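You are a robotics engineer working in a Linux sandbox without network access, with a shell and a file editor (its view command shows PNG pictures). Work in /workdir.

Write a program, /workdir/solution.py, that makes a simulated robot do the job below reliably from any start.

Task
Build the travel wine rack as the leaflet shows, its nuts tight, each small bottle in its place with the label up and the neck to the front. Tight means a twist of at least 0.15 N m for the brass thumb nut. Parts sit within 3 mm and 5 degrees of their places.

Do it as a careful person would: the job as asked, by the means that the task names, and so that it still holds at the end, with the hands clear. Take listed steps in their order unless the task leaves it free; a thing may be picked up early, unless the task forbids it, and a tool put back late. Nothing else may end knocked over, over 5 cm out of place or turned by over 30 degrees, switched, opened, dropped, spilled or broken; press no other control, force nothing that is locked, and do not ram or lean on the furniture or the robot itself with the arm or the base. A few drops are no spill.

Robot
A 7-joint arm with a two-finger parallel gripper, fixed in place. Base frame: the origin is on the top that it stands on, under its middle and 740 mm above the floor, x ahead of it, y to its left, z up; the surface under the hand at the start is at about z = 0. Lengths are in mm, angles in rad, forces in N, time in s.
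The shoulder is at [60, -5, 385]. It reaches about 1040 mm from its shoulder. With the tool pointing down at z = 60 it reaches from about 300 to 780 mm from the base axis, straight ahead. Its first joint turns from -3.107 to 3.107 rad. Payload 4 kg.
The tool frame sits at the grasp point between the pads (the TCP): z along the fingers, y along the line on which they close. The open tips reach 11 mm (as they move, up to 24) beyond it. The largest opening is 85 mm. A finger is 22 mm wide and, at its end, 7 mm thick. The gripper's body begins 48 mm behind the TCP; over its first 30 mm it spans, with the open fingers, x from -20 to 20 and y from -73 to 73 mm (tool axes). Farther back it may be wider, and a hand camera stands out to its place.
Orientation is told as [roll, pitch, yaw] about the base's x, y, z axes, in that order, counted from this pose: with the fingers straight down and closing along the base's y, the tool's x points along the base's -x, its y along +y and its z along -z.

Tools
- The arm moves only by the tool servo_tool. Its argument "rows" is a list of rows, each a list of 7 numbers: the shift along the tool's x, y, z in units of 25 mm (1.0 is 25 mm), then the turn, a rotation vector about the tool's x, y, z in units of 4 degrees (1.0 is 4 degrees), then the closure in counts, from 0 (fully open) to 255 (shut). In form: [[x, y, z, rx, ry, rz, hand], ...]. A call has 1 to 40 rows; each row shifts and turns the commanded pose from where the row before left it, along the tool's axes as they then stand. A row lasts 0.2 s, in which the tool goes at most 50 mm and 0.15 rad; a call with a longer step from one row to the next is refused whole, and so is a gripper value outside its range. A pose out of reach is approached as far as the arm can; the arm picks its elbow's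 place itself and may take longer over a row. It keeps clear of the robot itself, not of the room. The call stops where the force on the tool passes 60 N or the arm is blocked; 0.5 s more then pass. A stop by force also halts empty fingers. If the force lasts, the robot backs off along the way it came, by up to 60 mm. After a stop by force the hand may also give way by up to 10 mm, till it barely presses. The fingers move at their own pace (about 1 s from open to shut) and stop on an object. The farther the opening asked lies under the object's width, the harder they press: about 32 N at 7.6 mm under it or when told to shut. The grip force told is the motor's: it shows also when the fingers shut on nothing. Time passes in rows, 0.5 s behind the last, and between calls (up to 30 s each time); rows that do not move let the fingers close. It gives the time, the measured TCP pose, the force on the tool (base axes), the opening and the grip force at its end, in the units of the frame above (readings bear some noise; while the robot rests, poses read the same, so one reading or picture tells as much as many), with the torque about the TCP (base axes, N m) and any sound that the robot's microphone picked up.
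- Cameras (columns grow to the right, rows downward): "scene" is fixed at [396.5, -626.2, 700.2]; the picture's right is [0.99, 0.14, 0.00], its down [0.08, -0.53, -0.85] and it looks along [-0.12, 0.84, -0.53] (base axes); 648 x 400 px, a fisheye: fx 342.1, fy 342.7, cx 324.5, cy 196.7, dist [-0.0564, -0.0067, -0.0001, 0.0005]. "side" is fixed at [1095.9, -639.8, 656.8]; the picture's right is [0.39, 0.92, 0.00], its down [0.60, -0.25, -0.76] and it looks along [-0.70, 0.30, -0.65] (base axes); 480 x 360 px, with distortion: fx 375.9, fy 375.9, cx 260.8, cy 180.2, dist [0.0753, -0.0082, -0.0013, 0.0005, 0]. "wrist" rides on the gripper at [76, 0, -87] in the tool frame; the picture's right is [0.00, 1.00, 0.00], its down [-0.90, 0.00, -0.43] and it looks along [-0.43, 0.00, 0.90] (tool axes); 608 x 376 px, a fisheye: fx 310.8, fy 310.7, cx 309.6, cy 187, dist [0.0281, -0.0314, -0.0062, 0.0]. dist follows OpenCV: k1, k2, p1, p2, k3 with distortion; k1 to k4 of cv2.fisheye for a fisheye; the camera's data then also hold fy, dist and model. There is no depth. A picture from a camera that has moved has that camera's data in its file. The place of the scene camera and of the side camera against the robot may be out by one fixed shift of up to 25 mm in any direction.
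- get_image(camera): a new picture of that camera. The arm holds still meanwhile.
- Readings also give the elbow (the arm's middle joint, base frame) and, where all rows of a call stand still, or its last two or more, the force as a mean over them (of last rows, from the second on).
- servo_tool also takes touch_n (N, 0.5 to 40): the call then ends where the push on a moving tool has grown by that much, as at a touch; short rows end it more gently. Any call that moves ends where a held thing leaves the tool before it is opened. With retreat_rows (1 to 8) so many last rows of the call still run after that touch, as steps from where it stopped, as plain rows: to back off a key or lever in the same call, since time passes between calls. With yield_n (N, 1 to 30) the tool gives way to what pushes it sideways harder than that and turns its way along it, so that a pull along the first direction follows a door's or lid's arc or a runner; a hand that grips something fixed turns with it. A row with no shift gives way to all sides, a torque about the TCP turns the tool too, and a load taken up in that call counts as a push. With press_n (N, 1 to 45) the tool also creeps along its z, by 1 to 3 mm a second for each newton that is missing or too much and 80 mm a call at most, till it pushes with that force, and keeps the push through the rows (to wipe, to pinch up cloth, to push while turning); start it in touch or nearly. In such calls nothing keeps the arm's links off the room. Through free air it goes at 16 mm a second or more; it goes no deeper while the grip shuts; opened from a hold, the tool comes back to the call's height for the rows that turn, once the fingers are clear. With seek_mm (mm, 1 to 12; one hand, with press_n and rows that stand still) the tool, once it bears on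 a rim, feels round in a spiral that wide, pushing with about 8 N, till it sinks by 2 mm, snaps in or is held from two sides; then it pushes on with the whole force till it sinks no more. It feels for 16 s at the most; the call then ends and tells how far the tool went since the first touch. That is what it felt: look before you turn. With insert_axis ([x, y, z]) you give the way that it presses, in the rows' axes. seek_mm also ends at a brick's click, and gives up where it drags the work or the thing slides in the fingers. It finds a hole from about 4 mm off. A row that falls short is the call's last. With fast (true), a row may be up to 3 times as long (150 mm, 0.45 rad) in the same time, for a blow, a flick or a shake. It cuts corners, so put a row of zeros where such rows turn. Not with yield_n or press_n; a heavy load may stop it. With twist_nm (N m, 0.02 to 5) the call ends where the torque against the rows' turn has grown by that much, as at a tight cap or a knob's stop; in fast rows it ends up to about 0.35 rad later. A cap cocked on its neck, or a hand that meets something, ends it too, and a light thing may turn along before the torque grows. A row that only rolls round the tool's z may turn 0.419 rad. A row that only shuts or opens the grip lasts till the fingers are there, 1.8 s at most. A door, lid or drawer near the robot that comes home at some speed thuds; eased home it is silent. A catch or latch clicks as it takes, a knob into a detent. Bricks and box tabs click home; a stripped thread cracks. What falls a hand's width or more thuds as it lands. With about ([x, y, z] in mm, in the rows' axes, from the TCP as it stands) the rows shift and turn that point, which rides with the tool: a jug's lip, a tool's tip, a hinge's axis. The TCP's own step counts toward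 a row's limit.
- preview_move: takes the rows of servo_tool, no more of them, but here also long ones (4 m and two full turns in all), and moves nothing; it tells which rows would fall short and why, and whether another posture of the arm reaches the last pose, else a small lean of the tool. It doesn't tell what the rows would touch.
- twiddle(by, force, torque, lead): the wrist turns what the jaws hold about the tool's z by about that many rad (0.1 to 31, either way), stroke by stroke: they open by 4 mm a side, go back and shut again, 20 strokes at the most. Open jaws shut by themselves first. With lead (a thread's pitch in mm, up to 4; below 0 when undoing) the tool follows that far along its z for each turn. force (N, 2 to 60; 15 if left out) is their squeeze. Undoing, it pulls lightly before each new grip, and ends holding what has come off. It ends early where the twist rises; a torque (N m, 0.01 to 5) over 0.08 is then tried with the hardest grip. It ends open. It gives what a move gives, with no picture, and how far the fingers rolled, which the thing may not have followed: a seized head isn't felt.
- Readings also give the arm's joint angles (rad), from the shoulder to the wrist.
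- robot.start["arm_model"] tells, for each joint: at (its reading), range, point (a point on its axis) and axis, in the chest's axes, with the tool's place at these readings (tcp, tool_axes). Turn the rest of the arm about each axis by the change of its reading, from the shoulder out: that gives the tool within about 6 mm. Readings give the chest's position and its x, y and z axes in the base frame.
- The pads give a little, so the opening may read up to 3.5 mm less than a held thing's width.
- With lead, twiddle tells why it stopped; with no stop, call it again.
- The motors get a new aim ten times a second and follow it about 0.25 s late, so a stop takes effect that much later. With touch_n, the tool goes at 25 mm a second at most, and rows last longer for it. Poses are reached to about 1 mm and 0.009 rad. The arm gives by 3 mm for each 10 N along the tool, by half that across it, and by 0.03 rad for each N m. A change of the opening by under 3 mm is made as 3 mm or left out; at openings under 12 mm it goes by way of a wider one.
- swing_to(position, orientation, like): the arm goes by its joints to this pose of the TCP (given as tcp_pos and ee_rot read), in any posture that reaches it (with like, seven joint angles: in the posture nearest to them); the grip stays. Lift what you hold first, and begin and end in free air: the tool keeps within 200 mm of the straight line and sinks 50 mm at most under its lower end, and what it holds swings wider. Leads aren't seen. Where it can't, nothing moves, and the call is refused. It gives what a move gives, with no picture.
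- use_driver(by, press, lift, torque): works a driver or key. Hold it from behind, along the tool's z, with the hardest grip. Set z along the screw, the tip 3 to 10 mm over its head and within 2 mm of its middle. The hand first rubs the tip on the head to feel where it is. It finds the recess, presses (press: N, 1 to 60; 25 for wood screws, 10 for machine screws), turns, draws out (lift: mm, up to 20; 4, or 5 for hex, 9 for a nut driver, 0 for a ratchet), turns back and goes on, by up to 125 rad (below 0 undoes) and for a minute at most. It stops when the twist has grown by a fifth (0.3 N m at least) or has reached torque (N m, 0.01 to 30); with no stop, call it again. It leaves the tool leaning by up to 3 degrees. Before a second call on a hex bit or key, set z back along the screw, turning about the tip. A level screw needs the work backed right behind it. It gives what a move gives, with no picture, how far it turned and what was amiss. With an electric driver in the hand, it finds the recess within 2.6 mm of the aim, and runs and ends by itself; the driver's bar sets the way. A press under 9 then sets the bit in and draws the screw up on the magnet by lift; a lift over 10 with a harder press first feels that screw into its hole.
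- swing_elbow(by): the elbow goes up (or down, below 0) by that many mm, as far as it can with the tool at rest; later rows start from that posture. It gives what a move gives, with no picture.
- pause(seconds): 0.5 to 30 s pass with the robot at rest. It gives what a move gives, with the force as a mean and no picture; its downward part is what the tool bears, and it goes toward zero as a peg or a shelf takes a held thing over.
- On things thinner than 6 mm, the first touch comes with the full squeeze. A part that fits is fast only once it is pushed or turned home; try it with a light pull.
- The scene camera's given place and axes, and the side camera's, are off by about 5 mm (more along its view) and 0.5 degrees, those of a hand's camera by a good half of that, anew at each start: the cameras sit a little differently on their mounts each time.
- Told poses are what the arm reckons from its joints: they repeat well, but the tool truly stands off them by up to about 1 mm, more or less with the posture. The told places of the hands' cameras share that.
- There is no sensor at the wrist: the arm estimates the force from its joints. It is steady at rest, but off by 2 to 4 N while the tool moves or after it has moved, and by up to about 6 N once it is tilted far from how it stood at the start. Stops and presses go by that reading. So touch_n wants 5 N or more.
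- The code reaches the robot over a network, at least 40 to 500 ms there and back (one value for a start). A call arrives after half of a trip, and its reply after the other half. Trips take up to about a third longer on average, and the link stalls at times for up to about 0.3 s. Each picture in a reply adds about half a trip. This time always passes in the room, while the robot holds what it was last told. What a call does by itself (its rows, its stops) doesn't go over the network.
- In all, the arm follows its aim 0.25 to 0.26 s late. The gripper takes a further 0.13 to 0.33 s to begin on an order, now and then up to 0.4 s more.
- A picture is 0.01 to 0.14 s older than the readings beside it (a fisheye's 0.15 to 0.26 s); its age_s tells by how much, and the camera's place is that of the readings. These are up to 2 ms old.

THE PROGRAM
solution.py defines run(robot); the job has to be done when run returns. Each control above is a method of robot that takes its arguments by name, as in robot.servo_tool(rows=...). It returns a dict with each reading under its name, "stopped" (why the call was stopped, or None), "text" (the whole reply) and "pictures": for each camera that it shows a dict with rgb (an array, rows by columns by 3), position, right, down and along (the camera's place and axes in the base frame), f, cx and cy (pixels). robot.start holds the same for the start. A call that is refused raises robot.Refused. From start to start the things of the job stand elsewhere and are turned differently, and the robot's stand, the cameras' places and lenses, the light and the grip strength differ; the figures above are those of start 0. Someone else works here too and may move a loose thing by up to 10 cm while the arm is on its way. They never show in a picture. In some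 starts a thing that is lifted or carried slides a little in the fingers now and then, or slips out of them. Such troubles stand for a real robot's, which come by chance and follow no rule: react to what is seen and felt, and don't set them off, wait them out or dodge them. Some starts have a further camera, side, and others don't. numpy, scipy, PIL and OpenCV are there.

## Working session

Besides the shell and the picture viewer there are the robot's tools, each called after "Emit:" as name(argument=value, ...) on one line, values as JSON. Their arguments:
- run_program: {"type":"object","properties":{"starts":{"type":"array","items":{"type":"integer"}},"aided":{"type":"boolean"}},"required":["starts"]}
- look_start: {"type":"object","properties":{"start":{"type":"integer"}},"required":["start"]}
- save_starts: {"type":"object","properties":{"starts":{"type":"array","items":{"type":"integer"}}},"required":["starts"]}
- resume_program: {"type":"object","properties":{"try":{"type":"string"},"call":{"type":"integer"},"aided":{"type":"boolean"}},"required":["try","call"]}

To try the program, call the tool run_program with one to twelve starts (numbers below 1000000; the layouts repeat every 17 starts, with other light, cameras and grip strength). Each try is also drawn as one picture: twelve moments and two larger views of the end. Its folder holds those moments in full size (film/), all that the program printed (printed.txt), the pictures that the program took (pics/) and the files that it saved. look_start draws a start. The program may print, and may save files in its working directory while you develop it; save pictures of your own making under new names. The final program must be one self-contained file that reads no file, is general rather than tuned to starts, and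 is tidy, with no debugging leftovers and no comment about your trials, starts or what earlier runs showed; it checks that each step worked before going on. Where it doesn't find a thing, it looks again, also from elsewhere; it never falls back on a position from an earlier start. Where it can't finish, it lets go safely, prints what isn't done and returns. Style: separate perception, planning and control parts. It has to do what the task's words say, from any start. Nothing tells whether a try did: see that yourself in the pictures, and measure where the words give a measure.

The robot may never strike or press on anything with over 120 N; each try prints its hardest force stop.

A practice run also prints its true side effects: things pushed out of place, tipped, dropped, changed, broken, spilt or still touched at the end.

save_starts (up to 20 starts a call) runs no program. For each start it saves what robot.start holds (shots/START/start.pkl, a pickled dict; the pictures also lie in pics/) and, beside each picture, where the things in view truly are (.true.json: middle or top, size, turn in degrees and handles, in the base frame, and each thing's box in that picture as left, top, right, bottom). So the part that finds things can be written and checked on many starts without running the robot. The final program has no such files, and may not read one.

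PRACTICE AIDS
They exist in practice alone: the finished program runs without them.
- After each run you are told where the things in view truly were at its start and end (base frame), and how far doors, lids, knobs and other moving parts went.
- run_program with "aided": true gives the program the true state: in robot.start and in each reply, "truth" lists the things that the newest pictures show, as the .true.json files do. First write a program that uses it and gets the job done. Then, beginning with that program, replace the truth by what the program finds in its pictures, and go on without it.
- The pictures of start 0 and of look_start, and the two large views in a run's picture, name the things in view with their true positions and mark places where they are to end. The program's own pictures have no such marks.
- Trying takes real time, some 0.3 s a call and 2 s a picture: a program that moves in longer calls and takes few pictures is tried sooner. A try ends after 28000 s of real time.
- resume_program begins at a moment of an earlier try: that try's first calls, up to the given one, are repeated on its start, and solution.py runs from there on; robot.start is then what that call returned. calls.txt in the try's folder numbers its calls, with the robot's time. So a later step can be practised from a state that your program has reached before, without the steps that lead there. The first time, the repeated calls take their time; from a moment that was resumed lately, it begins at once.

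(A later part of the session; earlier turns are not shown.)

```bash
cd /workdir && cat src/a_head.py src/m_plan.py src/n_grasp.py
```

```text
"""Builds the travel wine rack: rails, bottles, spacers, rails, nuts, bottles.

The file has five parts: what is known of the parts and the hand, perception,
planning, control, and the job itself.  Lengths are in mm, angles in rad.
"""
from contextlib import suppress
from functools import lru_cache
from heapq import heappop, heappush
from itertools import combinations, groupby, product, takewhile

import cv2
import numpy as np
from scipy import ndimage
from scipy.spatial import ConvexHull
from scipy.spatial.transform import Rotation

# =============================================================================
# Knowledge: the kit, the leaflet and the hand
# =============================================================================
# The rack's frame: origin on the table under the slab's middle, x to the right
# and y to the back as seen from the front, which bears the brass strip.
SLAB = np.array([270.0, 150.0, 16.0])
ROD_X, ROD_Y, ROD_R, ROD_TOP = 118.0, 40.0, 3.0, 136.0
STRIP_HALF = 65.0

# A rail's frame: origin under its middle, x along it.
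RAIL = np.array([260.0, 16.0, 30.0])
HOLE_R = 3.3
CRADLE_PITCH, CRADLE_R, CRADLE_DEPTH = 68.0, 25.0, 12.0

# Spacers and nuts have their origin under their middle.
SPACER_R, SPACER_H, BORE_R = 7.3, 52.0, 3.7
NUT_R, NUT_H, NUT_WALL = 10.5, 22.0, 12.0
THREAD_PITCH = 1.0

# A bottle's frame: origin in its middle, x to the neck, z through the label.
BOTTLE_R, BOTTLE_HALF, CAP_R = 24.5, 95.0, 12.6
LABEL_X, LABEL_ARC = (-65.0, 10.0), 1.17
SHOULDER_X, CAP_X = 24.0, 55.0
BOTTLE_BALANCE = -20.0

# The leaflet: the heights of the tiers, and the bottles from left to right.
LOWER_Z = SLAB[2]
SPACER_Z = LOWER_Z + RAIL[2]
UPPER_Z = SPACER_Z + SPACER_H
NUT_Z = UPPER_Z + RAIL[2]
LOWER_ROW, UPPER_ROW = ("red", "white", "blue"), ("yellow", "green", "purple")
BOTTLE_Y, BOTTLE_OVER_RAIL = -37.0, RAIL[2] - CRADLE_DEPTH + BOTTLE_R

TRAY_Z, RIM_Z = 5.0, 12.0

TOOL_DOWN = np.diag([-1.0, 1.0, -1.0])
UP = np.array([0.0, 0.0, 1.0])


class Trouble(Exception):
    """A step that could not be done."""


class Mishap(Trouble):
    """Something went wrong that another try may put right."""


def turn(vector):
    return Rotation.from_rotvec(vector).as_matrix()


def unit(vector):
    return vector / np.linalg.norm(vector)


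def wrap(angle, period=2 * np.pi):
    return (angle + period / 2) % period - period / 2


class Pose:
    """A rigid placement.  Called on points, it carries them to the outer frame."""

    def __init__(self, p=(0, 0, 0), R=np.eye(3)):
        self.p, self.R = np.array(p, float), np.array(R, float)

    @staticmethod
    def flat(x, y, z, yaw=0.0):
        return Pose([x, y, z], turn([0, 0, yaw]))

    def __call__(self, points):
        return np.asarray(points, float) @ self.R.T + self.p

    def __matmul__(self, other):
        return Pose(self(other.p), self.R @ other.R)

    @property
    def inverse(self):
        return Pose(-self.R.T @ self.p, self.R.T)

    @property
    def yaw(self):
        return np.arctan2(self.R[1, 0], self.R[0, 0])

    def shifted(self, by):
        return Pose(self.p + by, self.R)

    def nudged(self, step):
        """This pose, shifted and turned along its own axes."""
        return self @ Pose(step[:3], turn(step[3:6]))

    def step_to(self, other):
        rel = self.inverse @ other
        return np.concatenate([rel.p, Rotation.from_matrix(rel.R).as_rotvec()])


def box(xs, ys, zs):
    return np.array([[x, y, z] for x in xs for y in ys for z in zs], float)


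def spokes(first, last, count):
    angles = np.linspace(first, last, count)
    return np.column_stack([np.cos(angles), np.sin(angles), np.zeros(count)])


def turned(*rings):
    """The corners of a body of revolution round z, from (radius, z) pairs."""
    return np.vstack([radius * spokes(0, 2 * np.pi, 17)[1:] + z * UP for radius, z in rings])


class Solid:
    """A convex body, given by its corners."""

    def __init__(self, corners):
        self.corners = corners
        faces = np.unique(ConvexHull(corners).equations.round(5), axis=0)
        self.normals, self.levels = faces[:, :3], faces[:, 3]

    def distance(self, points):
        return (self.normals @ points.T + self.levels[:, None]).max(0)

    def skin(self, spacing):
        """Points all over its surface."""
        grid = box(*(np.linspace(low, high, int((high - low) / spacing) + 2)
                     for low, high in zip(self.corners.min(0), self.corners.max(0))))
        heights = grid @ self.normals.T + self.levels
        onto = grid - heights.max(1)[:, None] * self.normals[heights.argmax(1)]
        return onto[np.abs(heights.max(1)) < spacing / 2]

    def crosses(self, start, ends, margin):
        """Which of the lines from start to these ends come within the margin."""
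        rate = (ends - start) @ self.normals.T + 1e-9
        share = (margin - self.normals @ start - self.levels) / rate
        return np.where(rate < 0, share, 0).max(1) < np.where(rate > 0, share, 1).min(1)


def tip_reach(opening):
    """How far the fingertips reach beyond the TCP at this opening."""
    return np.sqrt(57.3 ** 2 - (opening / 2 - 5.6) ** 2) - 32.9


def finger_hulls(opening):
    """The fingers and their knuckles as convex point sets in the tool frame."""
    half, tip = opening / 2, tip_reach(opening)
    hulls = []
    for side in (-1, 1):
        hulls.append(np.vstack([box((-11, 11), (side * half, side * (half + 7.5)), (tip, tip - 38)),
                                box((-8, 8), (side * (half + 13.7),), (tip - 9, tip - 38))]))
        hulls.append(np.vstack([box((-14, 14), (side * half, side * (half + 14)), (tip - 38,)),
                                box((-12, 12), (side * (half + 31),), (tip - 46,)),
                                box((-20, 20), (side * 8, side * 66), (-80,))]))
    return hulls


def body_hulls():
    """The gripper's body and wrist, the camera, and the two boxes beside it."""
    return [turned((36, -70), (46, -100), (46, -280)), box((62, 98), (-14, 14), (-80, -135)),
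            box((30, 80), (-48, 48), (-135, -190)), box((-65, -35), (-20, 20), (-95, -145))]


@lru_cache(None)
def hand_solids(opening):
    """The room that the hand takes up on the last of its way in, in the tool frame."""
    return [Solid(np.vstack([hull, hull - 30 * UP])) for hull in finger_hulls(opening) + body_hulls()]

# =============================================================================
# Planning: poses of the hand, reach and paths
# =============================================================================
SHOULDER = np.array([60.0, 0.0, 385.0])
WRIST_BACK = 309.5
UPPER_ARM, FOREARM = 420.8, 314.4
ARM_LONGEST, ARM_SHORTEST = 722.0, 253.0
CAMERA_AT = np.array([76.0, 0.0, -87.0])


def hand(point, yaw, pitch=0.0, roll=0.0):
    """The tool pointing down, then tipped.  Its camera looks along the yaw."""
    return Pose(point, Rotation.from_euler("yxz", [pitch, roll, yaw]).as_matrix() @ TOOL_DOWN)


def azimuth(point):
    return np.arctan2(point[1] - SHOULDER[1], point[0] - SHOULDER[0])


def lean_and_yaw(tool):
    """Splits a tool's orientation into a yaw and the lean that follows it."""
    axis = np.cross(UP, -tool.R[:, 2])
    size = np.linalg.norm(axis)
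    lean = axis * np.arcsin(min(size, 1.0)) / max(size, 1e-9)
    return lean, Pose(R=turn(-lean) @ tool.R @ TOOL_DOWN).yaw


def wrist_roll(tool):
    """About what the last joint reads at this pose, with the elbow upright."""
    return wrap(lean_and_yaw(tool)[1] - azimuth(tool([0, 0, -WRIST_BACK])) - np.pi)


def stretch(tool):
    return np.linalg.norm(tool([0, 0, -WRIST_BACK]) - SHOULDER)


def wrist_bend(tool):
    """How far the tool points under the line of the forearm, with the elbow upright."""
    wrist, length = tool([0, 0, -WRIST_BACK]), stretch(tool)
    corner = np.arccos(np.clip((length ** 2 + FOREARM ** 2 - UPPER_ARM ** 2) / (2 * length * FOREARM), -1, 1))
    rise = np.arcsin((wrist - SHOULDER)[2] / length) - corner
    outward, _, upward = tool.R[:, 2] @ turn([0, 0, azimuth(wrist)])
    return wrap(rise - np.arctan2(upward, outward))


def slant(tool):
    return np.arccos(np.clip(-tool.R[2, 2], -1, 1))


def elbow_swerve(elbow, tool):
    """How far the elbow stands beside the upright plane through shoulder and wrist."""
    bearing = azimuth(tool([0, 0, -WRIST_BACK]))
    return abs((elbow - SHOULDER) @ [-np.sin(bearing), np.cos(bearing), 0])


def path(start, goal, roll_now, step):
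    """Poses from start to goal, swung round the arm's column and never through
    the end stop of the last joint."""
    (lean0, yaw0), (lean1, yaw1) = lean_and_yaw(start), lean_and_yaw(goal)
    sweep = wrap(azimuth(goal.p) - azimuth(start.p))
    spin = wrap(yaw1 - yaw0)
    if abs(spin) + abs(sweep) > 0.3:
        spin += 2 * np.pi * np.round((wrist_roll(goal) - roll_now + sweep - spin) / (2 * np.pi))
    ends = [pose.p - SHOULDER for pose in (start, goal)]
    radii = [np.hypot(end[0], end[1]) for end in ends]
    length = np.linalg.norm([radii[1] - radii[0], sweep * max(radii), ends[1][2] - ends[0][2]])
    count = int(max(length / step, np.hypot(spin, np.linalg.norm(lean1 - lean0)) / 0.135)) + 1
    poses = []
    for share in np.arange(1, count + 1) / count:
        point = start.p + share * (goal.p - start.p)
        if abs(sweep) > 0.25:
            bearing = azimuth(start.p) + share * sweep
            point[:2] = SHOULDER[:2] + np.interp(share, (0, 1), radii) * np.array([np.cos(bearing), np.sin(bearing)])
        poses.append(Pose(point, turn(lean0 + share * (lean1 - lean0)) @ turn([0, 0, yaw0 + share * spin]) @ TOOL_DOWN))
    return poses



# =============================================================================
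# Planning: grasps and places
# =============================================================================
CRUISE_Z = 245.0
TIP_GAP = 2.5
ROLL_LIMIT = 2.8
LEAST_CLEARANCE, NEIGHBOURLY = 1.5, 40.0
MILD, STEEP = 0.47, 1.07
END_GAP, END_HOLD = 11.0, 9.0
HAND_CORNERS = np.vstack(body_hulls() + finger_hulls(40)[1::2])
STROKE_STEP, LEAST_STROKE, MOST_STROKE = 0.14, 14, 20


class Grasp:
    """A pose of the tool in a part's frame, the part's width there, and the
    opening to come and go with."""

    def __init__(self, tool, width, spare, cost=0.0):
        self.tool, self.width, self.opening, self.cost = tool, width, round(width + spare), abs(cost)

    def tips(self, tool):
        """Where the open fingertips are with the tool at this pose."""
        return tool(box((0,), (-self.opening / 2 - 4, self.opening / 2 + 4), (tip_reach(self.opening),)))


def tipped(point, height, pitch, roll=0.0):
    """The hand this far over a point, then tipped about it, facing either way."""
    pivot = Pose(point, Rotation.from_euler("yx", [pitch, roll]).as_matrix())
    return [pivot @ hand(height * UP, yaw) for yaw in (0, np.pi)]


def rail_grasps(width, floor, places):
    for along, pitch in product(places, np.radians(range(-36, 37, 3))):
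        for tool in tipped([along, 0, floor + TIP_GAP + 11 * abs(np.sin(pitch))], tip_reach(width), pitch):
            yield Grasp(tool, width, 10, abs(pitch) + abs(along) / 200)


def bottle_grasps(width):
    for pitch, roll in product(np.radians(range(-24, 25, 6)), np.radians(range(-30, 31, 3))):
        most = (BOTTLE_R - TIP_GAP - 35 * abs(np.sin(roll)) - 11 * abs(np.sin(pitch))) / np.cos(roll)
        for depth in {min(most, 15), min(most, 8)} if most > 3.5 else ():
            for tool in tipped([BOTTLE_BALANCE, 0, 0], tip_reach(width) - depth, pitch, roll):
                yield Grasp(tool, width, 6, np.hypot(0.6 * pitch, roll) + (15 - depth) / 50)


def round_grasps(width, height, depth):
    """From above, with the tips this deep under the point at height(pitch)."""
    for pitch in np.radians(range(-24, 25, 4)):
        yield Grasp(tipped([0, 0, height(pitch)], tip_reach(width) - depth, pitch)[0], width, 10, pitch)


def side_grasps(radius, length):
    """For a round part on its side: across it, with any slant from square to it to along it, and by its ends."""
    for pitch in np.radians(range(-60, 91, 5)):
        least, best = 11 * np.cos(pitch) + 1.5 - length / 2, 12 * np.sin(pitch)
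        low = 11 * abs(np.sin(pitch)) + 1.5 - radius
        for along in {max(least, best + shift) for shift in ((-14, 0, 12) if length > 30 else (-length,))}:
            for tool in tipped([along, 0, low], tip_reach(2 * radius), pitch):
                yield Grasp(tool, 2 * radius, 8, (along - best) / 300)
        for aside in (-5, 0, 5) if abs(pitch) < MILD else ():
            for tool in tipped([aside, 0, low], tip_reach(length), pitch):
                yield Grasp(Pose.flat(0, 0, 0, np.pi / 2) @ tool, length, 8, 0.1 + abs(aside) / 300)


def end_grasps():
    """For a rail with no room beside it: the fingers come down beyond its end, over
    the height of a tray's rim, and then slide in along it."""
    for pitch, end in product(np.radians(range(0, 37, 3)), (-1, 1)):
        point = [end * (RAIL[0] / 2 + END_GAP + 11 * np.cos(pitch)), 0, RIM_Z - TRAY_Z + TIP_GAP + 11 * np.sin(pitch)]
        for tool in tipped(point, tip_reach(RAIL[1]), end * pitch):
            if tool.R[2, 0] > -0.3:
                yield Grasp(tool, RAIL[1], 10, pitch / 4)


@lru_cache(None)
def grasps(kind):
    """The ways to hold a kind of part, the plainest first."""
    ways = {RAILS: rail_grasps(RAIL[1], 0, (0, -34, 34)),
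            BOTTLES: bottle_grasps(2 * BOTTLE_R),
            SPACERS: round_grasps(2 * SPACER_R, lambda pitch: SPACER_H - 12.4, 12),
            NUTS: round_grasps(2 * NUT_R, lambda pitch: TIP_GAP + 11 * abs(np.sin(pitch)) + 5, 5),
            FALLEN[RAILS]: rail_grasps(RAIL[2], -RAIL[1] / 2, (-34, 34)),
            FALLEN[SPACERS]: side_grasps(SPACER_R, SPACER_H),
            FALLEN[NUTS]: side_grasps(NUT_R, NUT_H)}[kind]
    camera_high = [grasp for grasp in ways if grasp.tool.R[2, 0] > -0.3 or kind.upright is not kind]
    return sorted(camera_high, key=lambda grasp: grasp.cost)


def alike(kind, pose):
    """The poses in which a part would look just as it does in this one."""
    count = {RAILS: 2, FALLEN[SPACERS]: 2, SPACERS: 24, NUTS: 24}.get(kind, 1)
    return [pose @ Pose.flat(0, 0, 0, 2 * np.pi * i / count) for i in range(count)]


def reachable(tool, spare_roll=0.0):
    return ARM_SHORTEST <= stretch(tool) <= ARM_LONGEST and abs(wrist_roll(tool)) < ROLL_LIMIT - spare_roll


def bench_outline(parts):
    """The lines round the arm's column and these parts.  Beyond them, walls may stand."""
    return ConvexHull(np.vstack([SHOULDER] + [part.pose(part.kind.corners) for part in parts])[:, :2]).equations


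def beyond(bench, points):
    return (np.atleast_2d(points)[:, :2] @ bench[:, :2].T + bench[:, 2]).max()


def allowed(tool, bench):
    """Whether the arm gets to this pose without leaning its wrist out into the room."""
    wrist = stand_off(tool)([0, 0, -WRIST_BACK])
    return beyond(bench, wrist) < max(55 - 120 * slant(tool) ** 2, beyond(bench, tool.p) + 10 - 80 * (slant(tool) > MILD)) and reachable(tool)


def strain(tool, steepest):
    """How awkward a slanting hand is, down at the bench."""
    tilt = slant(tool)
    if tilt > steepest or tool(HAND_CORNERS)[:, 2].min() < RIM_Z + 6:
        return np.inf
    if tilt > MILD:
        for pose in (tool, stand_off(tool), Pose([*stand_off(tool).p[:2], CRUISE_Z], tool.R)):
            if not (reachable(pose, tilt) and 0.5 < wrist_bend(pose) < 1.9):
                return np.inf
    return tilt ** 2


def within_reach(tool):
    """This pose, moved towards or away from the column till the arm gets there."""
    bearing = azimuth(tool.p)
    inward = -2 * np.array([np.cos(bearing), np.sin(bearing), 0])
    for _ in range(200):
        if ARM_SHORTEST <= stretch(tool) <= ARM_LONGEST:
            break
        tool = tool.shifted(inward if stretch(tool) > ARM_LONGEST else -inward)
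    return tool


def backed(tool, by):
    return tool.nudged([0, 0, -by, 0, 0, 0])


def stand_off(tool):
    """The pose from which the hand comes in to this one."""
    return backed(tool, 130 if slant(tool) < 0.65 else 60)


def aloft(tool, height):
    return within_reach(Pose([tool.p[0], tool.p[1], height], tool.R))


class Obstacles:
    """The surfaces of some parts, as far as a hand at one of these places could meet them."""

    def __init__(self, parts, places, spread=1.3):
        points = np.vstack([part.pose(part.kind.skin) for part in parts])
        owners = np.repeat(np.arange(len(parts)), [len(part.kind.skin) for part in parts])
        near = np.any([np.linalg.norm((points - place)[:, :2], axis=1) < 100 + spread * (points[:, 2] - place[2])
                       for place in np.unique([place.p for place in places], axis=0)], 0)
        self.points, self.owners, self.count = points[near], owners[near], len(parts)

    def gaps(self, tool, opening):
        """How near the hand comes to each part, up to 10 mm."""
        local = tool.inverse(self.points)
        close = (local[:, 2] < -68) | ((np.abs(local[:, 0]) < 30) & (local[:, 2] < 35))
        gaps = np.full(self.count, 10.0)
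        np.minimum.at(gaps, self.owners[close], np.min([solid.distance(local[close]) for solid in hand_solids(opening)], 0))
        return gaps


def easiest(poses, grasp, obstacles, bench, dislike=lambda tool: 0.0):
    """Of these poses of a part, the one where this grasp is least awkward."""
    best, least = None, np.inf
    for pose in sorted(poses, key=lambda pose: abs(wrist_roll(pose @ grasp.tool))):
        tool = pose @ grasp.tool
        cost = dislike(tool) + 0.02 * (wrist_roll(tool) / ROLL_LIMIT) ** 4
        if cost < least and allowed(tool, bench):
            cost += 0.2 * max(0, 0.6 - min(wrist_bend(tool), wrist_bend(aloft(tool, CRUISE_Z))))
            clearance = min(obstacles.gaps(backed(tool, by), grasp.opening).min()
                            for by in ((0, 50, 100) if slant(tool) > 0.7 else (0,)))
            cost += 0.004 * (10 - clearance) if clearance > LEAST_CLEARANCE else np.inf
            if cost < least:
                best, least = pose, cost
    return best, least


def plan_stroke(point):
    """The most upright grasp that can turn a nut at this point, and the yaws of one clockwise stroke."""
    for grasp in grasps(NUTS):
        groups = groupby(np.arange(4 * np.pi, 0, -STROKE_STEP), lambda yaw: reachable(Pose.flat(*point, yaw) @ grasp.tool))
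        yaws = max((list(group) for usable, group in groups if usable), key=len, default=[])
        if len(yaws) >= LEAST_STROKE:
            return grasp, yaws[max(0, len(yaws) - MOST_STROKE) // 2:][:MOST_STROKE]
    raise Trouble("a nut is out of reach")


def turning_left(nut, spare_turns):
    """The most that a nut may need to be turned."""
    return 2 * np.pi * (max(nut.pose.p[2] - NUT_Z, 0) / THREAD_PITCH + spare_turns)


class Move:
    """A part, the way round that it is to be thought of, a grasp and a goal."""

    def __init__(self, part, start, grasp, goal, cost):
        self.part, self.start, self.grasp, self.goal, self.cost = part, start, grasp, goal, cost


def cheapest(moves):
    return min(filter(None, moves), key=lambda move: move.cost, default=None)


def plan_between(scene, part, starts, ends, ways, steepest=STEEP):
    """The least awkward of these grasps to take a part at one of the starts and to leave it at one of the ends."""
    here, there = (Obstacles(scene.others(part), places, 3.0 if part.fallen else 1.3) for places in (starts, ends))
    cluttered = clutter(part)
    best, least = None, np.inf
    for grasp in ways:
        def at_start(tool):
            snags = sum(np.linalg.norm(grasp.tips(tool) - snag, axis=1).min() < 10 for snag in scene.snags)
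            return 0.15 * snags + (strain(tool, steepest) if part.fallen else cluttered(tool))

        if grasp.cost > least:
            break
        start, taking = easiest(starts, grasp, here, scene.bench, at_start)
        if grasp.cost + taking < least:
            end, leaving = easiest(ends, grasp, there, scene.bench, lambda tool: strain(tool, STEEP) if part.fallen else 0)
            if grasp.cost + taking + leaving < least:
                least = grasp.cost + taking + leaving
                best = Move(part, start, grasp, end, least)
    return best


def plan_move(scene, part, goal):
    starts = alike(part.kind, part.pose) if part.kind in ROUND else [part.pose]
    return plan_between(scene, part, starts, alike(part.kind, goal), grasps(part.kind))


def has_room(scene, part, pose, margin):
    points = pose(part.kind.skin)
    return all(other.clearance(points) > margin for other in scene.others(part))


def plan_shove(scene, goal):
    """A way to slide a rail sideways, so that the fingers find room beside it."""
    def shoves(by):
        for rail, side in product(scene.loose(RAILS), (-1, 1)):
            aside = rail.pose @ Pose([0, side * by, 0])
            if has_room(scene, rail, aside, 3) and plan_between(scene, rail, [aside], alike(RAILS, goal), grasps(RAILS)):
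                move = plan_between(scene, rail, [rail.pose], [aside], end_grasps())
                if move:
                    move.cost += 0.1 * max(0, beyond(scene.bench, aside(RAILS.corners)))
                    yield move
    return cheapest(move for by in (18, 26, 36) for move in shoves(by))


def free_spots(scene, part):
    """The places, in a bed or a lane, where there is room for a part to stand."""
    kind = part.kind.upright
    spots = scene.beds if kind is BOTTLES else [
        lane @ Pose([x, 0, 0]) for lane in scene.lanes for x in ((0,) if kind is RAILS else (-90, -30, 30, 90))]
    return [spot for spot in spots if has_room(scene, part, spot @ part.kind.inside.inverse, 12)]


def plan_clearing(scene, part):
    """A move that takes a loose neighbour out of a part's way."""
    points = part.pose(part.kind.skin)
    near = [other for other in scene.others(part, scene.base) if not (other.fitted or other.fallen)]
    for other in sorted(near, key=lambda other: other.clearance(points, NEIGHBOURLY)):
        if other.clearance(points, NEIGHBOURLY) < NEIGHBOURLY:
            move = cheapest(plan_move(scene, other, spot) for spot in free_spots(scene, other)
                            if Part(other.kind, spot).clearance(points, 2 * NEIGHBOURLY) > 1.5 * NEIGHBOURLY)
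            if move:
                return move
    return None


def plan_rescue(scene, part):
    """The next move towards standing a fallen part up in a lane.  Unless a hand that
    is nearly upright can do that, the part is first laid flat in a lane."""
    kind, upright = part.kind, part.kind.upright
    spots = [pose for spot in free_spots(scene, part) if plan_between(scene, part, *[alike(upright, spot)] * 2, grasps(upright))
             for pose in alike(upright, spot)]
    starts, ends = alike(kind, part.pose), [spot @ kind.inside.inverse for spot in spots]
    berths = [pose for pose in (spot.shifted(kind.rest * UP) for spot in spots)
              if has_room(scene, part, pose, 8) and beyond(scene.bench, pose(kind.corners)) < 6]
    if not berths:
        return None
    berthed = any(np.linalg.norm(pose.p - part.pose.p) < 8 for pose in berths)
    move = plan_between(scene, part, starts, ends, grasps(kind), STEEP if berthed else MILD)
    raising = not move and plan_between(scene, part, berths, ends, grasps(kind))
    if raising:
        for steepest, goals in product((MILD, STEEP), [alike(kind, raising.start)] + [berths] * (not berthed)):
            move = move or plan_between(scene, part, starts, goals, grasps(kind), steepest)
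    return move


def plan_bottles(scene, goals):
    """The first move of the cheapest way to bring bottles to their goals, given by
    colour.  On the way, any loose bottle may be parked in an empty bed."""
    bottles = scene.loose(BOTTLES)
    still = scene.others(*bottles)
    beds = scene.beds + [bed @ Pose.flat(-6, 0, 0, np.pi) for bed in scene.beds]
    slots = [bottle.pose for bottle in bottles] + beds + list(goals.values())
    ghosts = [Part(BOTTLES, slot) for slot in slots]
    bits = 1 << np.arange(len(slots))
    parking = [i for i in range(len(bottles), len(bottles) + len(beds)) if not any(map(ghosts[i].overlaps, still))]
    homes = [slots.index(goals[bottle.colour]) if bottle.colour in goals else None for bottle in bottles]
    sharing = [bits @ [ghost.overlaps(other) for other in ghosts] for ghost in ghosts]
    costs = np.array([grasp.cost for grasp in grasps(BOTTLES)])

    @lru_cache(None)
    def ways(slot):
        """For each grasp at a slot: whether it can be used, and the slots that it needs empty."""
        obstacles = Obstacles(ghosts + still, [slots[slot]])
        usable, needs = np.zeros(len(costs), bool), np.zeros(len(costs), int)
        for i, grasp in enumerate(grasps(BOTTLES)):
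            tool = slots[slot] @ grasp.tool
            if allowed(tool, scene.bench):
                tight = obstacles.gaps(tool, grasp.opening) <= LEAST_CLEARANCE
                usable[i], needs[i] = not tight[len(slots):].any(), bits @ tight[:len(slots)] & ~sharing[slot]
        return usable, needs

    def pending(state):
        return sum(home not in (None, slot) for slot, home in zip(state, homes))

    queue, seen = [(0.0, 0.0, tuple(range(len(bottles))), ())], set()
    while queue and len(seen) < 5000:
        _, cost, state, first = heappop(queue)
        if not pending(state):
            return plan_move(scene, bottles[first[0]], slots[first[1]])
        if state in seen:
            continue
        seen.add(state)
        for i, (slot, home) in enumerate(zip(state, homes)):
            taken = bits[list(state)].sum() - bits[slot]
            for to in [] if slot == home else parking + [home] * (home is not None):
                if not sharing[to] & (taken | bits[slot] * (to != home)):
                    (here, needs_here), (there, needs_there) = ways(slot), ways(to)
                    total = cost + 1 + costs[here & there & ((needs_here | needs_there) & taken == 0)].min(initial=np.inf)
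                    if total < np.inf:
                        after = state[:i] + (to,) + state[i + 1:]
                        heappush(queue, (total + pending(after), total, after, first or (i, to)))
    return None


def rail_places(z):
    return {"back": Pose.flat(0, ROD_Y, z), "front": Pose.flat(0, -ROD_Y, z)}


def rod_places(z):
    return {number: Pose(foot + z * UP) for number, foot in enumerate(ROD_FEET)}


def bottle_places(row, rail_z):
    return {colour: Pose.flat(CRADLE_PITCH * (i - 1), BOTTLE_Y, rail_z + BOTTLE_OVER_RAIL, -np.pi / 2)
            for i, colour in enumerate(row)}


def round_of_looks(place, height, rolls=(-2.35, -0.8, 0.8, 2.35)):
    """Upright poses over a place that differ by a roll of the last joint."""
    over = within_reach(hand([place[0], place[1], height], 0)).p
    return [hand(over, azimuth(over) + np.pi + roll) for roll in rolls]


def viewpoint(eye, target):
    """An upright pose with the camera at the eye, looking at the target as nearly as it can."""
    wanted = np.arctan2(target[1] - eye[1], target[0] - eye[0])
    for swerve in sorted(np.arange(-1.2, 1.3, 0.1), key=abs):
        tool = hand([0, 0, 0], wanted + swerve)
        tool = within_reach(tool.shifted(eye - tool(CAMERA_AT)))
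        if abs(wrist_roll(tool)) < ROLL_LIMIT:
            break
    return tool


def clusters(parts, radius=200.0):
    """The middles of the groups in which these parts lie."""
    points, middles = np.array([part.pose.p for part in parts]).reshape(-1, 3), []
    while len(points):
        near = np.linalg.norm(points - points[0], axis=1) < radius
        near |= np.linalg.norm(points - points[near].mean(0), axis=1) < radius
        middles.append(points[near].mean(0))
        points = points[~near]
    return middles
```

```bash
cd /workdir && cat src/p_arm.py src/q_survey.py
```

```text
# =============================================================================
# Control: the arm
# =============================================================================
OPEN, SHUT = 85.0, 0.0


class Arm:
    """Moves the hand, and keeps track of the pose that the robot was last told."""

    def __init__(self, robot):
        self.robot = robot
        self.closure = 0
        self.dither = np.random.default_rng(0)
        self._note(robot.start)
        self.aim = self.tool
        self.mount = self.tool.inverse @ told_camera(robot.start["pictures"]["wrist"])

    def _note(self, reply):
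        self.reply = reply
        self.tool = Pose(reply["tcp_pos"], Rotation.from_euler("xyz", reply["ee_rot"]).as_matrix() @ TOOL_DOWN)
        self.opening = reply["gripper_width"]
        self.force = np.array(reply["contact_force"], float)
        self.torque = np.array(reply["wrist_torque"], float)
        self.joints = reply["joint angles"]
        return reply

    def _use(self, tool, **arguments):
        try:
            return self._note(getattr(self.robot, tool)(**arguments))
        except self.robot.Refused as refusal:
            self.aim = self.tool
            raise Mishap(f"a call was refused: {refusal}") from None

    def call(self, tool, **arguments):
        """Uses a tool that leaves the hand wherever it sees fit."""
        reply = self._use(tool, **arguments)
        self.aim = self.tool
        return reply

    def seek(self):
        """Presses lightly downwards and feels round for a hole."""
        rows = [[0, 0, 0, 0, 0, 0, self.closure]] * 5
        self.call("servo_tool", rows=rows, press_n=8, seek_mm=4, insert_axis=(-UP @ self.aim.R).tolist())

    def _rows(self, poses):
        rows = []
        for pose in poses:
            step = self.aim.step_to(pose)
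            rows.append([*(step[:3] / 25).tolist(), *(step[3:] / np.radians(4)).tolist(), self.closure])
            self.aim = pose
        return rows

    def follow(self, poses, **how):
        """Runs through the poses, one a row; tells why it stopped, if it did."""
        step = self.aim.step_to(poses[0])
        count = int(max(np.linalg.norm(step[:3]) / 49, np.linalg.norm(step[3:]) / 0.148)) + 1
        poses = [self.aim.nudged(step * i / count) for i in range(1, count)] + poses
        rows = self._rows(poses)
        for first in range(0, len(rows), 40):
            stopped = self._use("servo_tool", rows=rows[first:first + 40], **how)["stopped"]
            if not stopped and np.linalg.norm(self.tool.p - poses[first:first + 40][-1].p) > 30:
                stopped = "the arm fell short"
            if stopped:
                self.aim = self.tool
                return stopped
        return None

    def error(self):
        """Where the tool is against its aim, in the base's axes."""
        return np.append(self.tool.p - self.aim.p, Rotation.from_matrix(self.tool.R @ self.aim.R.T).as_rotvec())

    def _adopt(self, error):
        self.aim = Pose(self.aim.p + error[:3], turn(error[3:]) @ self.aim.R)

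    def move(self, goal, step=45.0, rest=0, **how):
        return self.follow(path(self.aim, goal, self.joints[6], step) + [goal] * rest, **how)

    def straighten(self):
        """Raises an elbow that has swung out.  In free air, also turns back a wrist that has flipped over."""
        tool = self.tool
        if abs(wrap(self.joints[6] - wrist_roll(tool))) > 2.2 and tool.p[2] > CRUISE_Z - 5 and wrist_bend(tool) > 0:
            like = [azimuth(tool([0, 0, -WRIST_BACK])), self.joints[1], 0, self.joints[3], 0, wrist_bend(tool), wrist_roll(tool)]
            with suppress(Mishap):
                self.call("swing_to", position=self.reply["tcp_pos"], orientation=self.reply["ee_rot"], like=like)
        if elbow_swerve(self.reply["elbow"], tool) > 50:
            self.call("swing_elbow", by=300)

    def travel(self, *goals, rest=0):
        """A long move, with at most one long roll in it.  Rolling swings the elbow
        out, so the move is made in legs, and the arm is straightened between them."""
        self.straighten()
        poses = [pose for start, goal in zip((self.aim,) + goals, goals) for pose in path(start, goal, self.joints[6], 45.0)]
        while True:
            leg = list(takewhile(lambda pose: abs(wrap(wrist_roll(pose) - wrist_roll(poses[0]))) < 1.9, poses))
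            poses = poses[len(leg):]
            stopped = self.follow(leg + leg[-1:] * (0 if poses else rest))
            if stopped or not poses:
                return stopped
            self.straighten()

    def land(self, goal, within=0.25, yaw_within=0.0015, tries=14):
        """Comes to rest on a pose more finely than the motors' least step, by
        leaving it along the axes that are still out and coming back."""
        limits = np.array([within, within, 1.0, 0.005, 0.005, yaw_within])
        least = np.array([0.55, 0.55, 1.0, 0.005, 0.005, 0.005])
        self.move(goal, rest=4)
        for attempt in range(tries):
            error = self.error()
            out = np.abs(error) > limits * (1 + max(0, attempt - 6) / 8)
            if not out.any():
                break
            self._adopt(error * np.where(np.abs(error) > least, 0.7, 0.2) * out)
            away = out * self.dither.uniform(2, 4, 6) * self.dither.choice([-1, 1], 6)
            detour = Pose(goal.p + [away[0], away[1], abs(away[2])], turn(0.007 * away[3:]) @ goal.R)
            self.follow([detour] * 2 + [goal] * 5)
        return attempt

    def set_opening(self, width):
        self.closure = 255 if width <= 0 else int(np.clip(round((85.3 - width) / 0.335), 0, 255))

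    def grip(self, width):
        self.set_opening(width)
        self.follow([self.aim])

    def look(self):
        picture = self.robot.get_image(camera="wrist")["pictures"]["wrist"]
        return View(picture, self.tool, self.opening, self.mount)


# =============================================================================
# Control: moving about and looking round
# =============================================================================
HIGH_Z, NEAR_Z, CLOSE_Z, LOW_Z = 330.0, 255.0, 182.0, 115.0
AHEAD = np.array([450.0, 0.0, 0.0])


def unhindered(stopped):
    if stopped:
        raise Mishap(stopped)


class Surveyor:
    """Takes the hand about in free air and fills the scene from what it sees."""

    def __init__(self, arm, scene):
        self.arm, self.scene = arm, scene
        self.given_up = 0

    def go(self, goal, **how):
        unhindered(self.arm.move(goal, **how))

    def cruise(self, goal):
        """Goes up, across, and down to a pose, and rests there."""
        height = max(CRUISE_Z, goal.p[2], self.arm.aim.p[2])
        unhindered(self.arm.travel(aloft(self.arm.aim, height), aloft(goal, height)))
        unhindered(self.arm.travel(goal, rest=6))

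    def look_from(self, goal):
        self.go(goal, rest=6)
        return self.arm.look()

    def look_round(self, place, height, rolls=(-2.35, -0.8, 0.8, 2.35)):
        poses = round_of_looks(place, height, rolls)[::-1 if wrist_roll(self.arm.aim) > 0 else 1]
        self.cruise(poses[0])
        views = [self.arm.look()]
        for pose in poses[1:]:
            unhindered(self.arm.travel(pose, rest=6))
            views.append(self.arm.look())
        return views

    def find_base(self):
        """Finds the base, learns on it how the camera sits, and finds its front."""
        arm, scene = self.arm, self.scene
        here = arm.tool.p
        for place in (here, (here + AHEAD) / 2, AHEAD, AHEAD + [0, -np.sign(here[1]) * 250, 0]):
            views = self.look_round(place, max(here[2], HIGH_Z))
            if scene.find_base(views, place):
                break
        else:
            raise Trouble("the base was not found")
        arm.mount = views[0].mount
        for _ in range(3):
            overview = self.look_round(scene.base.pose.p, HIGH_Z)
            if not scene.find_base(overview, scene.base.pose.p):
                continue
            views = self.look_round(scene.base.pose.p, CLOSE_Z, (-2.4, -1.2, 0.0, 1.2, 2.4))
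            for x in (-90, 90):
                unhindered(arm.travel(*round_of_looks(scene.base.pose([x, 0, 0]), CLOSE_Z, (x / 60,)), rest=6))
                views.append(arm.look())
            if scene.calibrate(views, scene.base.pose) and scene.calibrate(views, scene.base.pose):
                arm.mount = views[0].mount
                for view in overview:
                    view.remount(arm.mount)
                self.find_front()
                return overview
        raise Trouble("the base was not seen clearly")

    def find_front(self):
        scene = self.scene
        for x, y in ((0, 178), (50, 190), (-50, 165)):
            evidence = []
            for side in (-1, 1):
                self.cruise(viewpoint(scene.base.pose([x, side * y, 300]), scene.base.pose([x, 0, 0])))
                view = self.arm.look()
                self.sight_base(view)
                evidence.append(np.nan_to_num(strip_evidence(view, scene.base.pose)))
            if max(evidence) > max(0.13, 2 * min(evidence)):
                scene.base.pose = scene.base.pose @ Pose.flat(0, 0, 0, np.pi * np.argmax(evidence))
                return
        raise Trouble("the brass strip was not found")

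    def sight_base(self, view):
        """Refits the base to a view; if it is not there, looks round for it."""
        scene = self.scene
        fit = scene.fit(scene.base, [view], BASE_SLACK, [4, 4, 0, 0, 0, 0.015])
        if fit.quality > IN_SIGHT:
            scene.move_base(fit.pose)
            return True
        for height in (HIGH_Z, NEAR_Z):
            if scene.find_base_again(self.look_round(scene.base.pose.p, height)):
                return False
        raise Trouble("the base was lost from sight")

    def find_kit(self, overview):
        scene = self.scene
        scene.find_parts(overview, scene.base.pose.p, 540, (BOTTLES, RAILS))
        places, scene.parts = clusters(scene.parts), []
        self.search(places, STANDING)
        scene.beds, scene.lanes = ([part.pose for part in scene.loose(kind)] for kind in (BOTTLES, RAILS))
        scene.bench = bench_outline(scene.others())

    def inspect(self, parts):
        """Looks round the rack to see whether these fitted parts are in their places."""
        for height in (HIGH_Z - 30, HIGH_Z + 20):
            views = self.look_round(self.scene.base.pose.p, height)
            if self.scene.find_base_again(views):
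                return self.scene.inspect(parts, views)
        raise Trouble("the base was lost from sight")

    def review(self, places):
        """Forgets the loose parts round these places, and finds them anew."""
        scene = self.scene
        stale = [part for part in scene.parts
                 if not part.fitted and any(np.linalg.norm((part.pose.p - place)[:2]) < 170 for place in places)]
        scene.parts = [part for part in scene.parts if part not in stale]
        self.search(places + clusters(stale), (*STANDING, *FALLEN.values()))

    def search(self, places, kinds):
        """Looks round at these places, and then elsewhere for what has newly gone missing."""
        scene = self.scene
        for place in places:
            if scene.missing():
                self.find_parts(self.look_round(place, NEAR_Z), place, 240, kinds)
        known = sorted(scene.others(), key=lambda part: np.linalg.norm(part.pose.p - places[0]) if places else 0)
        for place in clusters(known, 110):
            if len(scene.missing()) > self.given_up:
                self.find_parts(self.look_round(place, HIGH_Z - 30, (-2.7, -1.6, -0.5, 0.5, 1.6, 2.7)), place, 320, kinds)
        self.given_up = len(scene.missing())

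    def find_parts(self, views, place, half, kinds):
        """Adds what the views show.  What seems to have fallen has to bear a closer look."""
        scene = self.scene
        scene.find_parts(views, place, half, kinds)
        for part in [part for part in scene.parts if part.fallen and part.views is views and part.kind.upright in ROUND]:
            scene.parts.remove(part)
            under = within_reach(hand([*part.pose.p[:2], LOW_Z], 0)).p * [1, 1, 0]
            height = LOW_Z if scene.base.clearance(under[None], 100) >= 100 else CLOSE_Z + 10
            scene.find_parts(self.look_round(part.pose.p, height), part.pose.p, 40, (part.kind.upright, part.kind))
```

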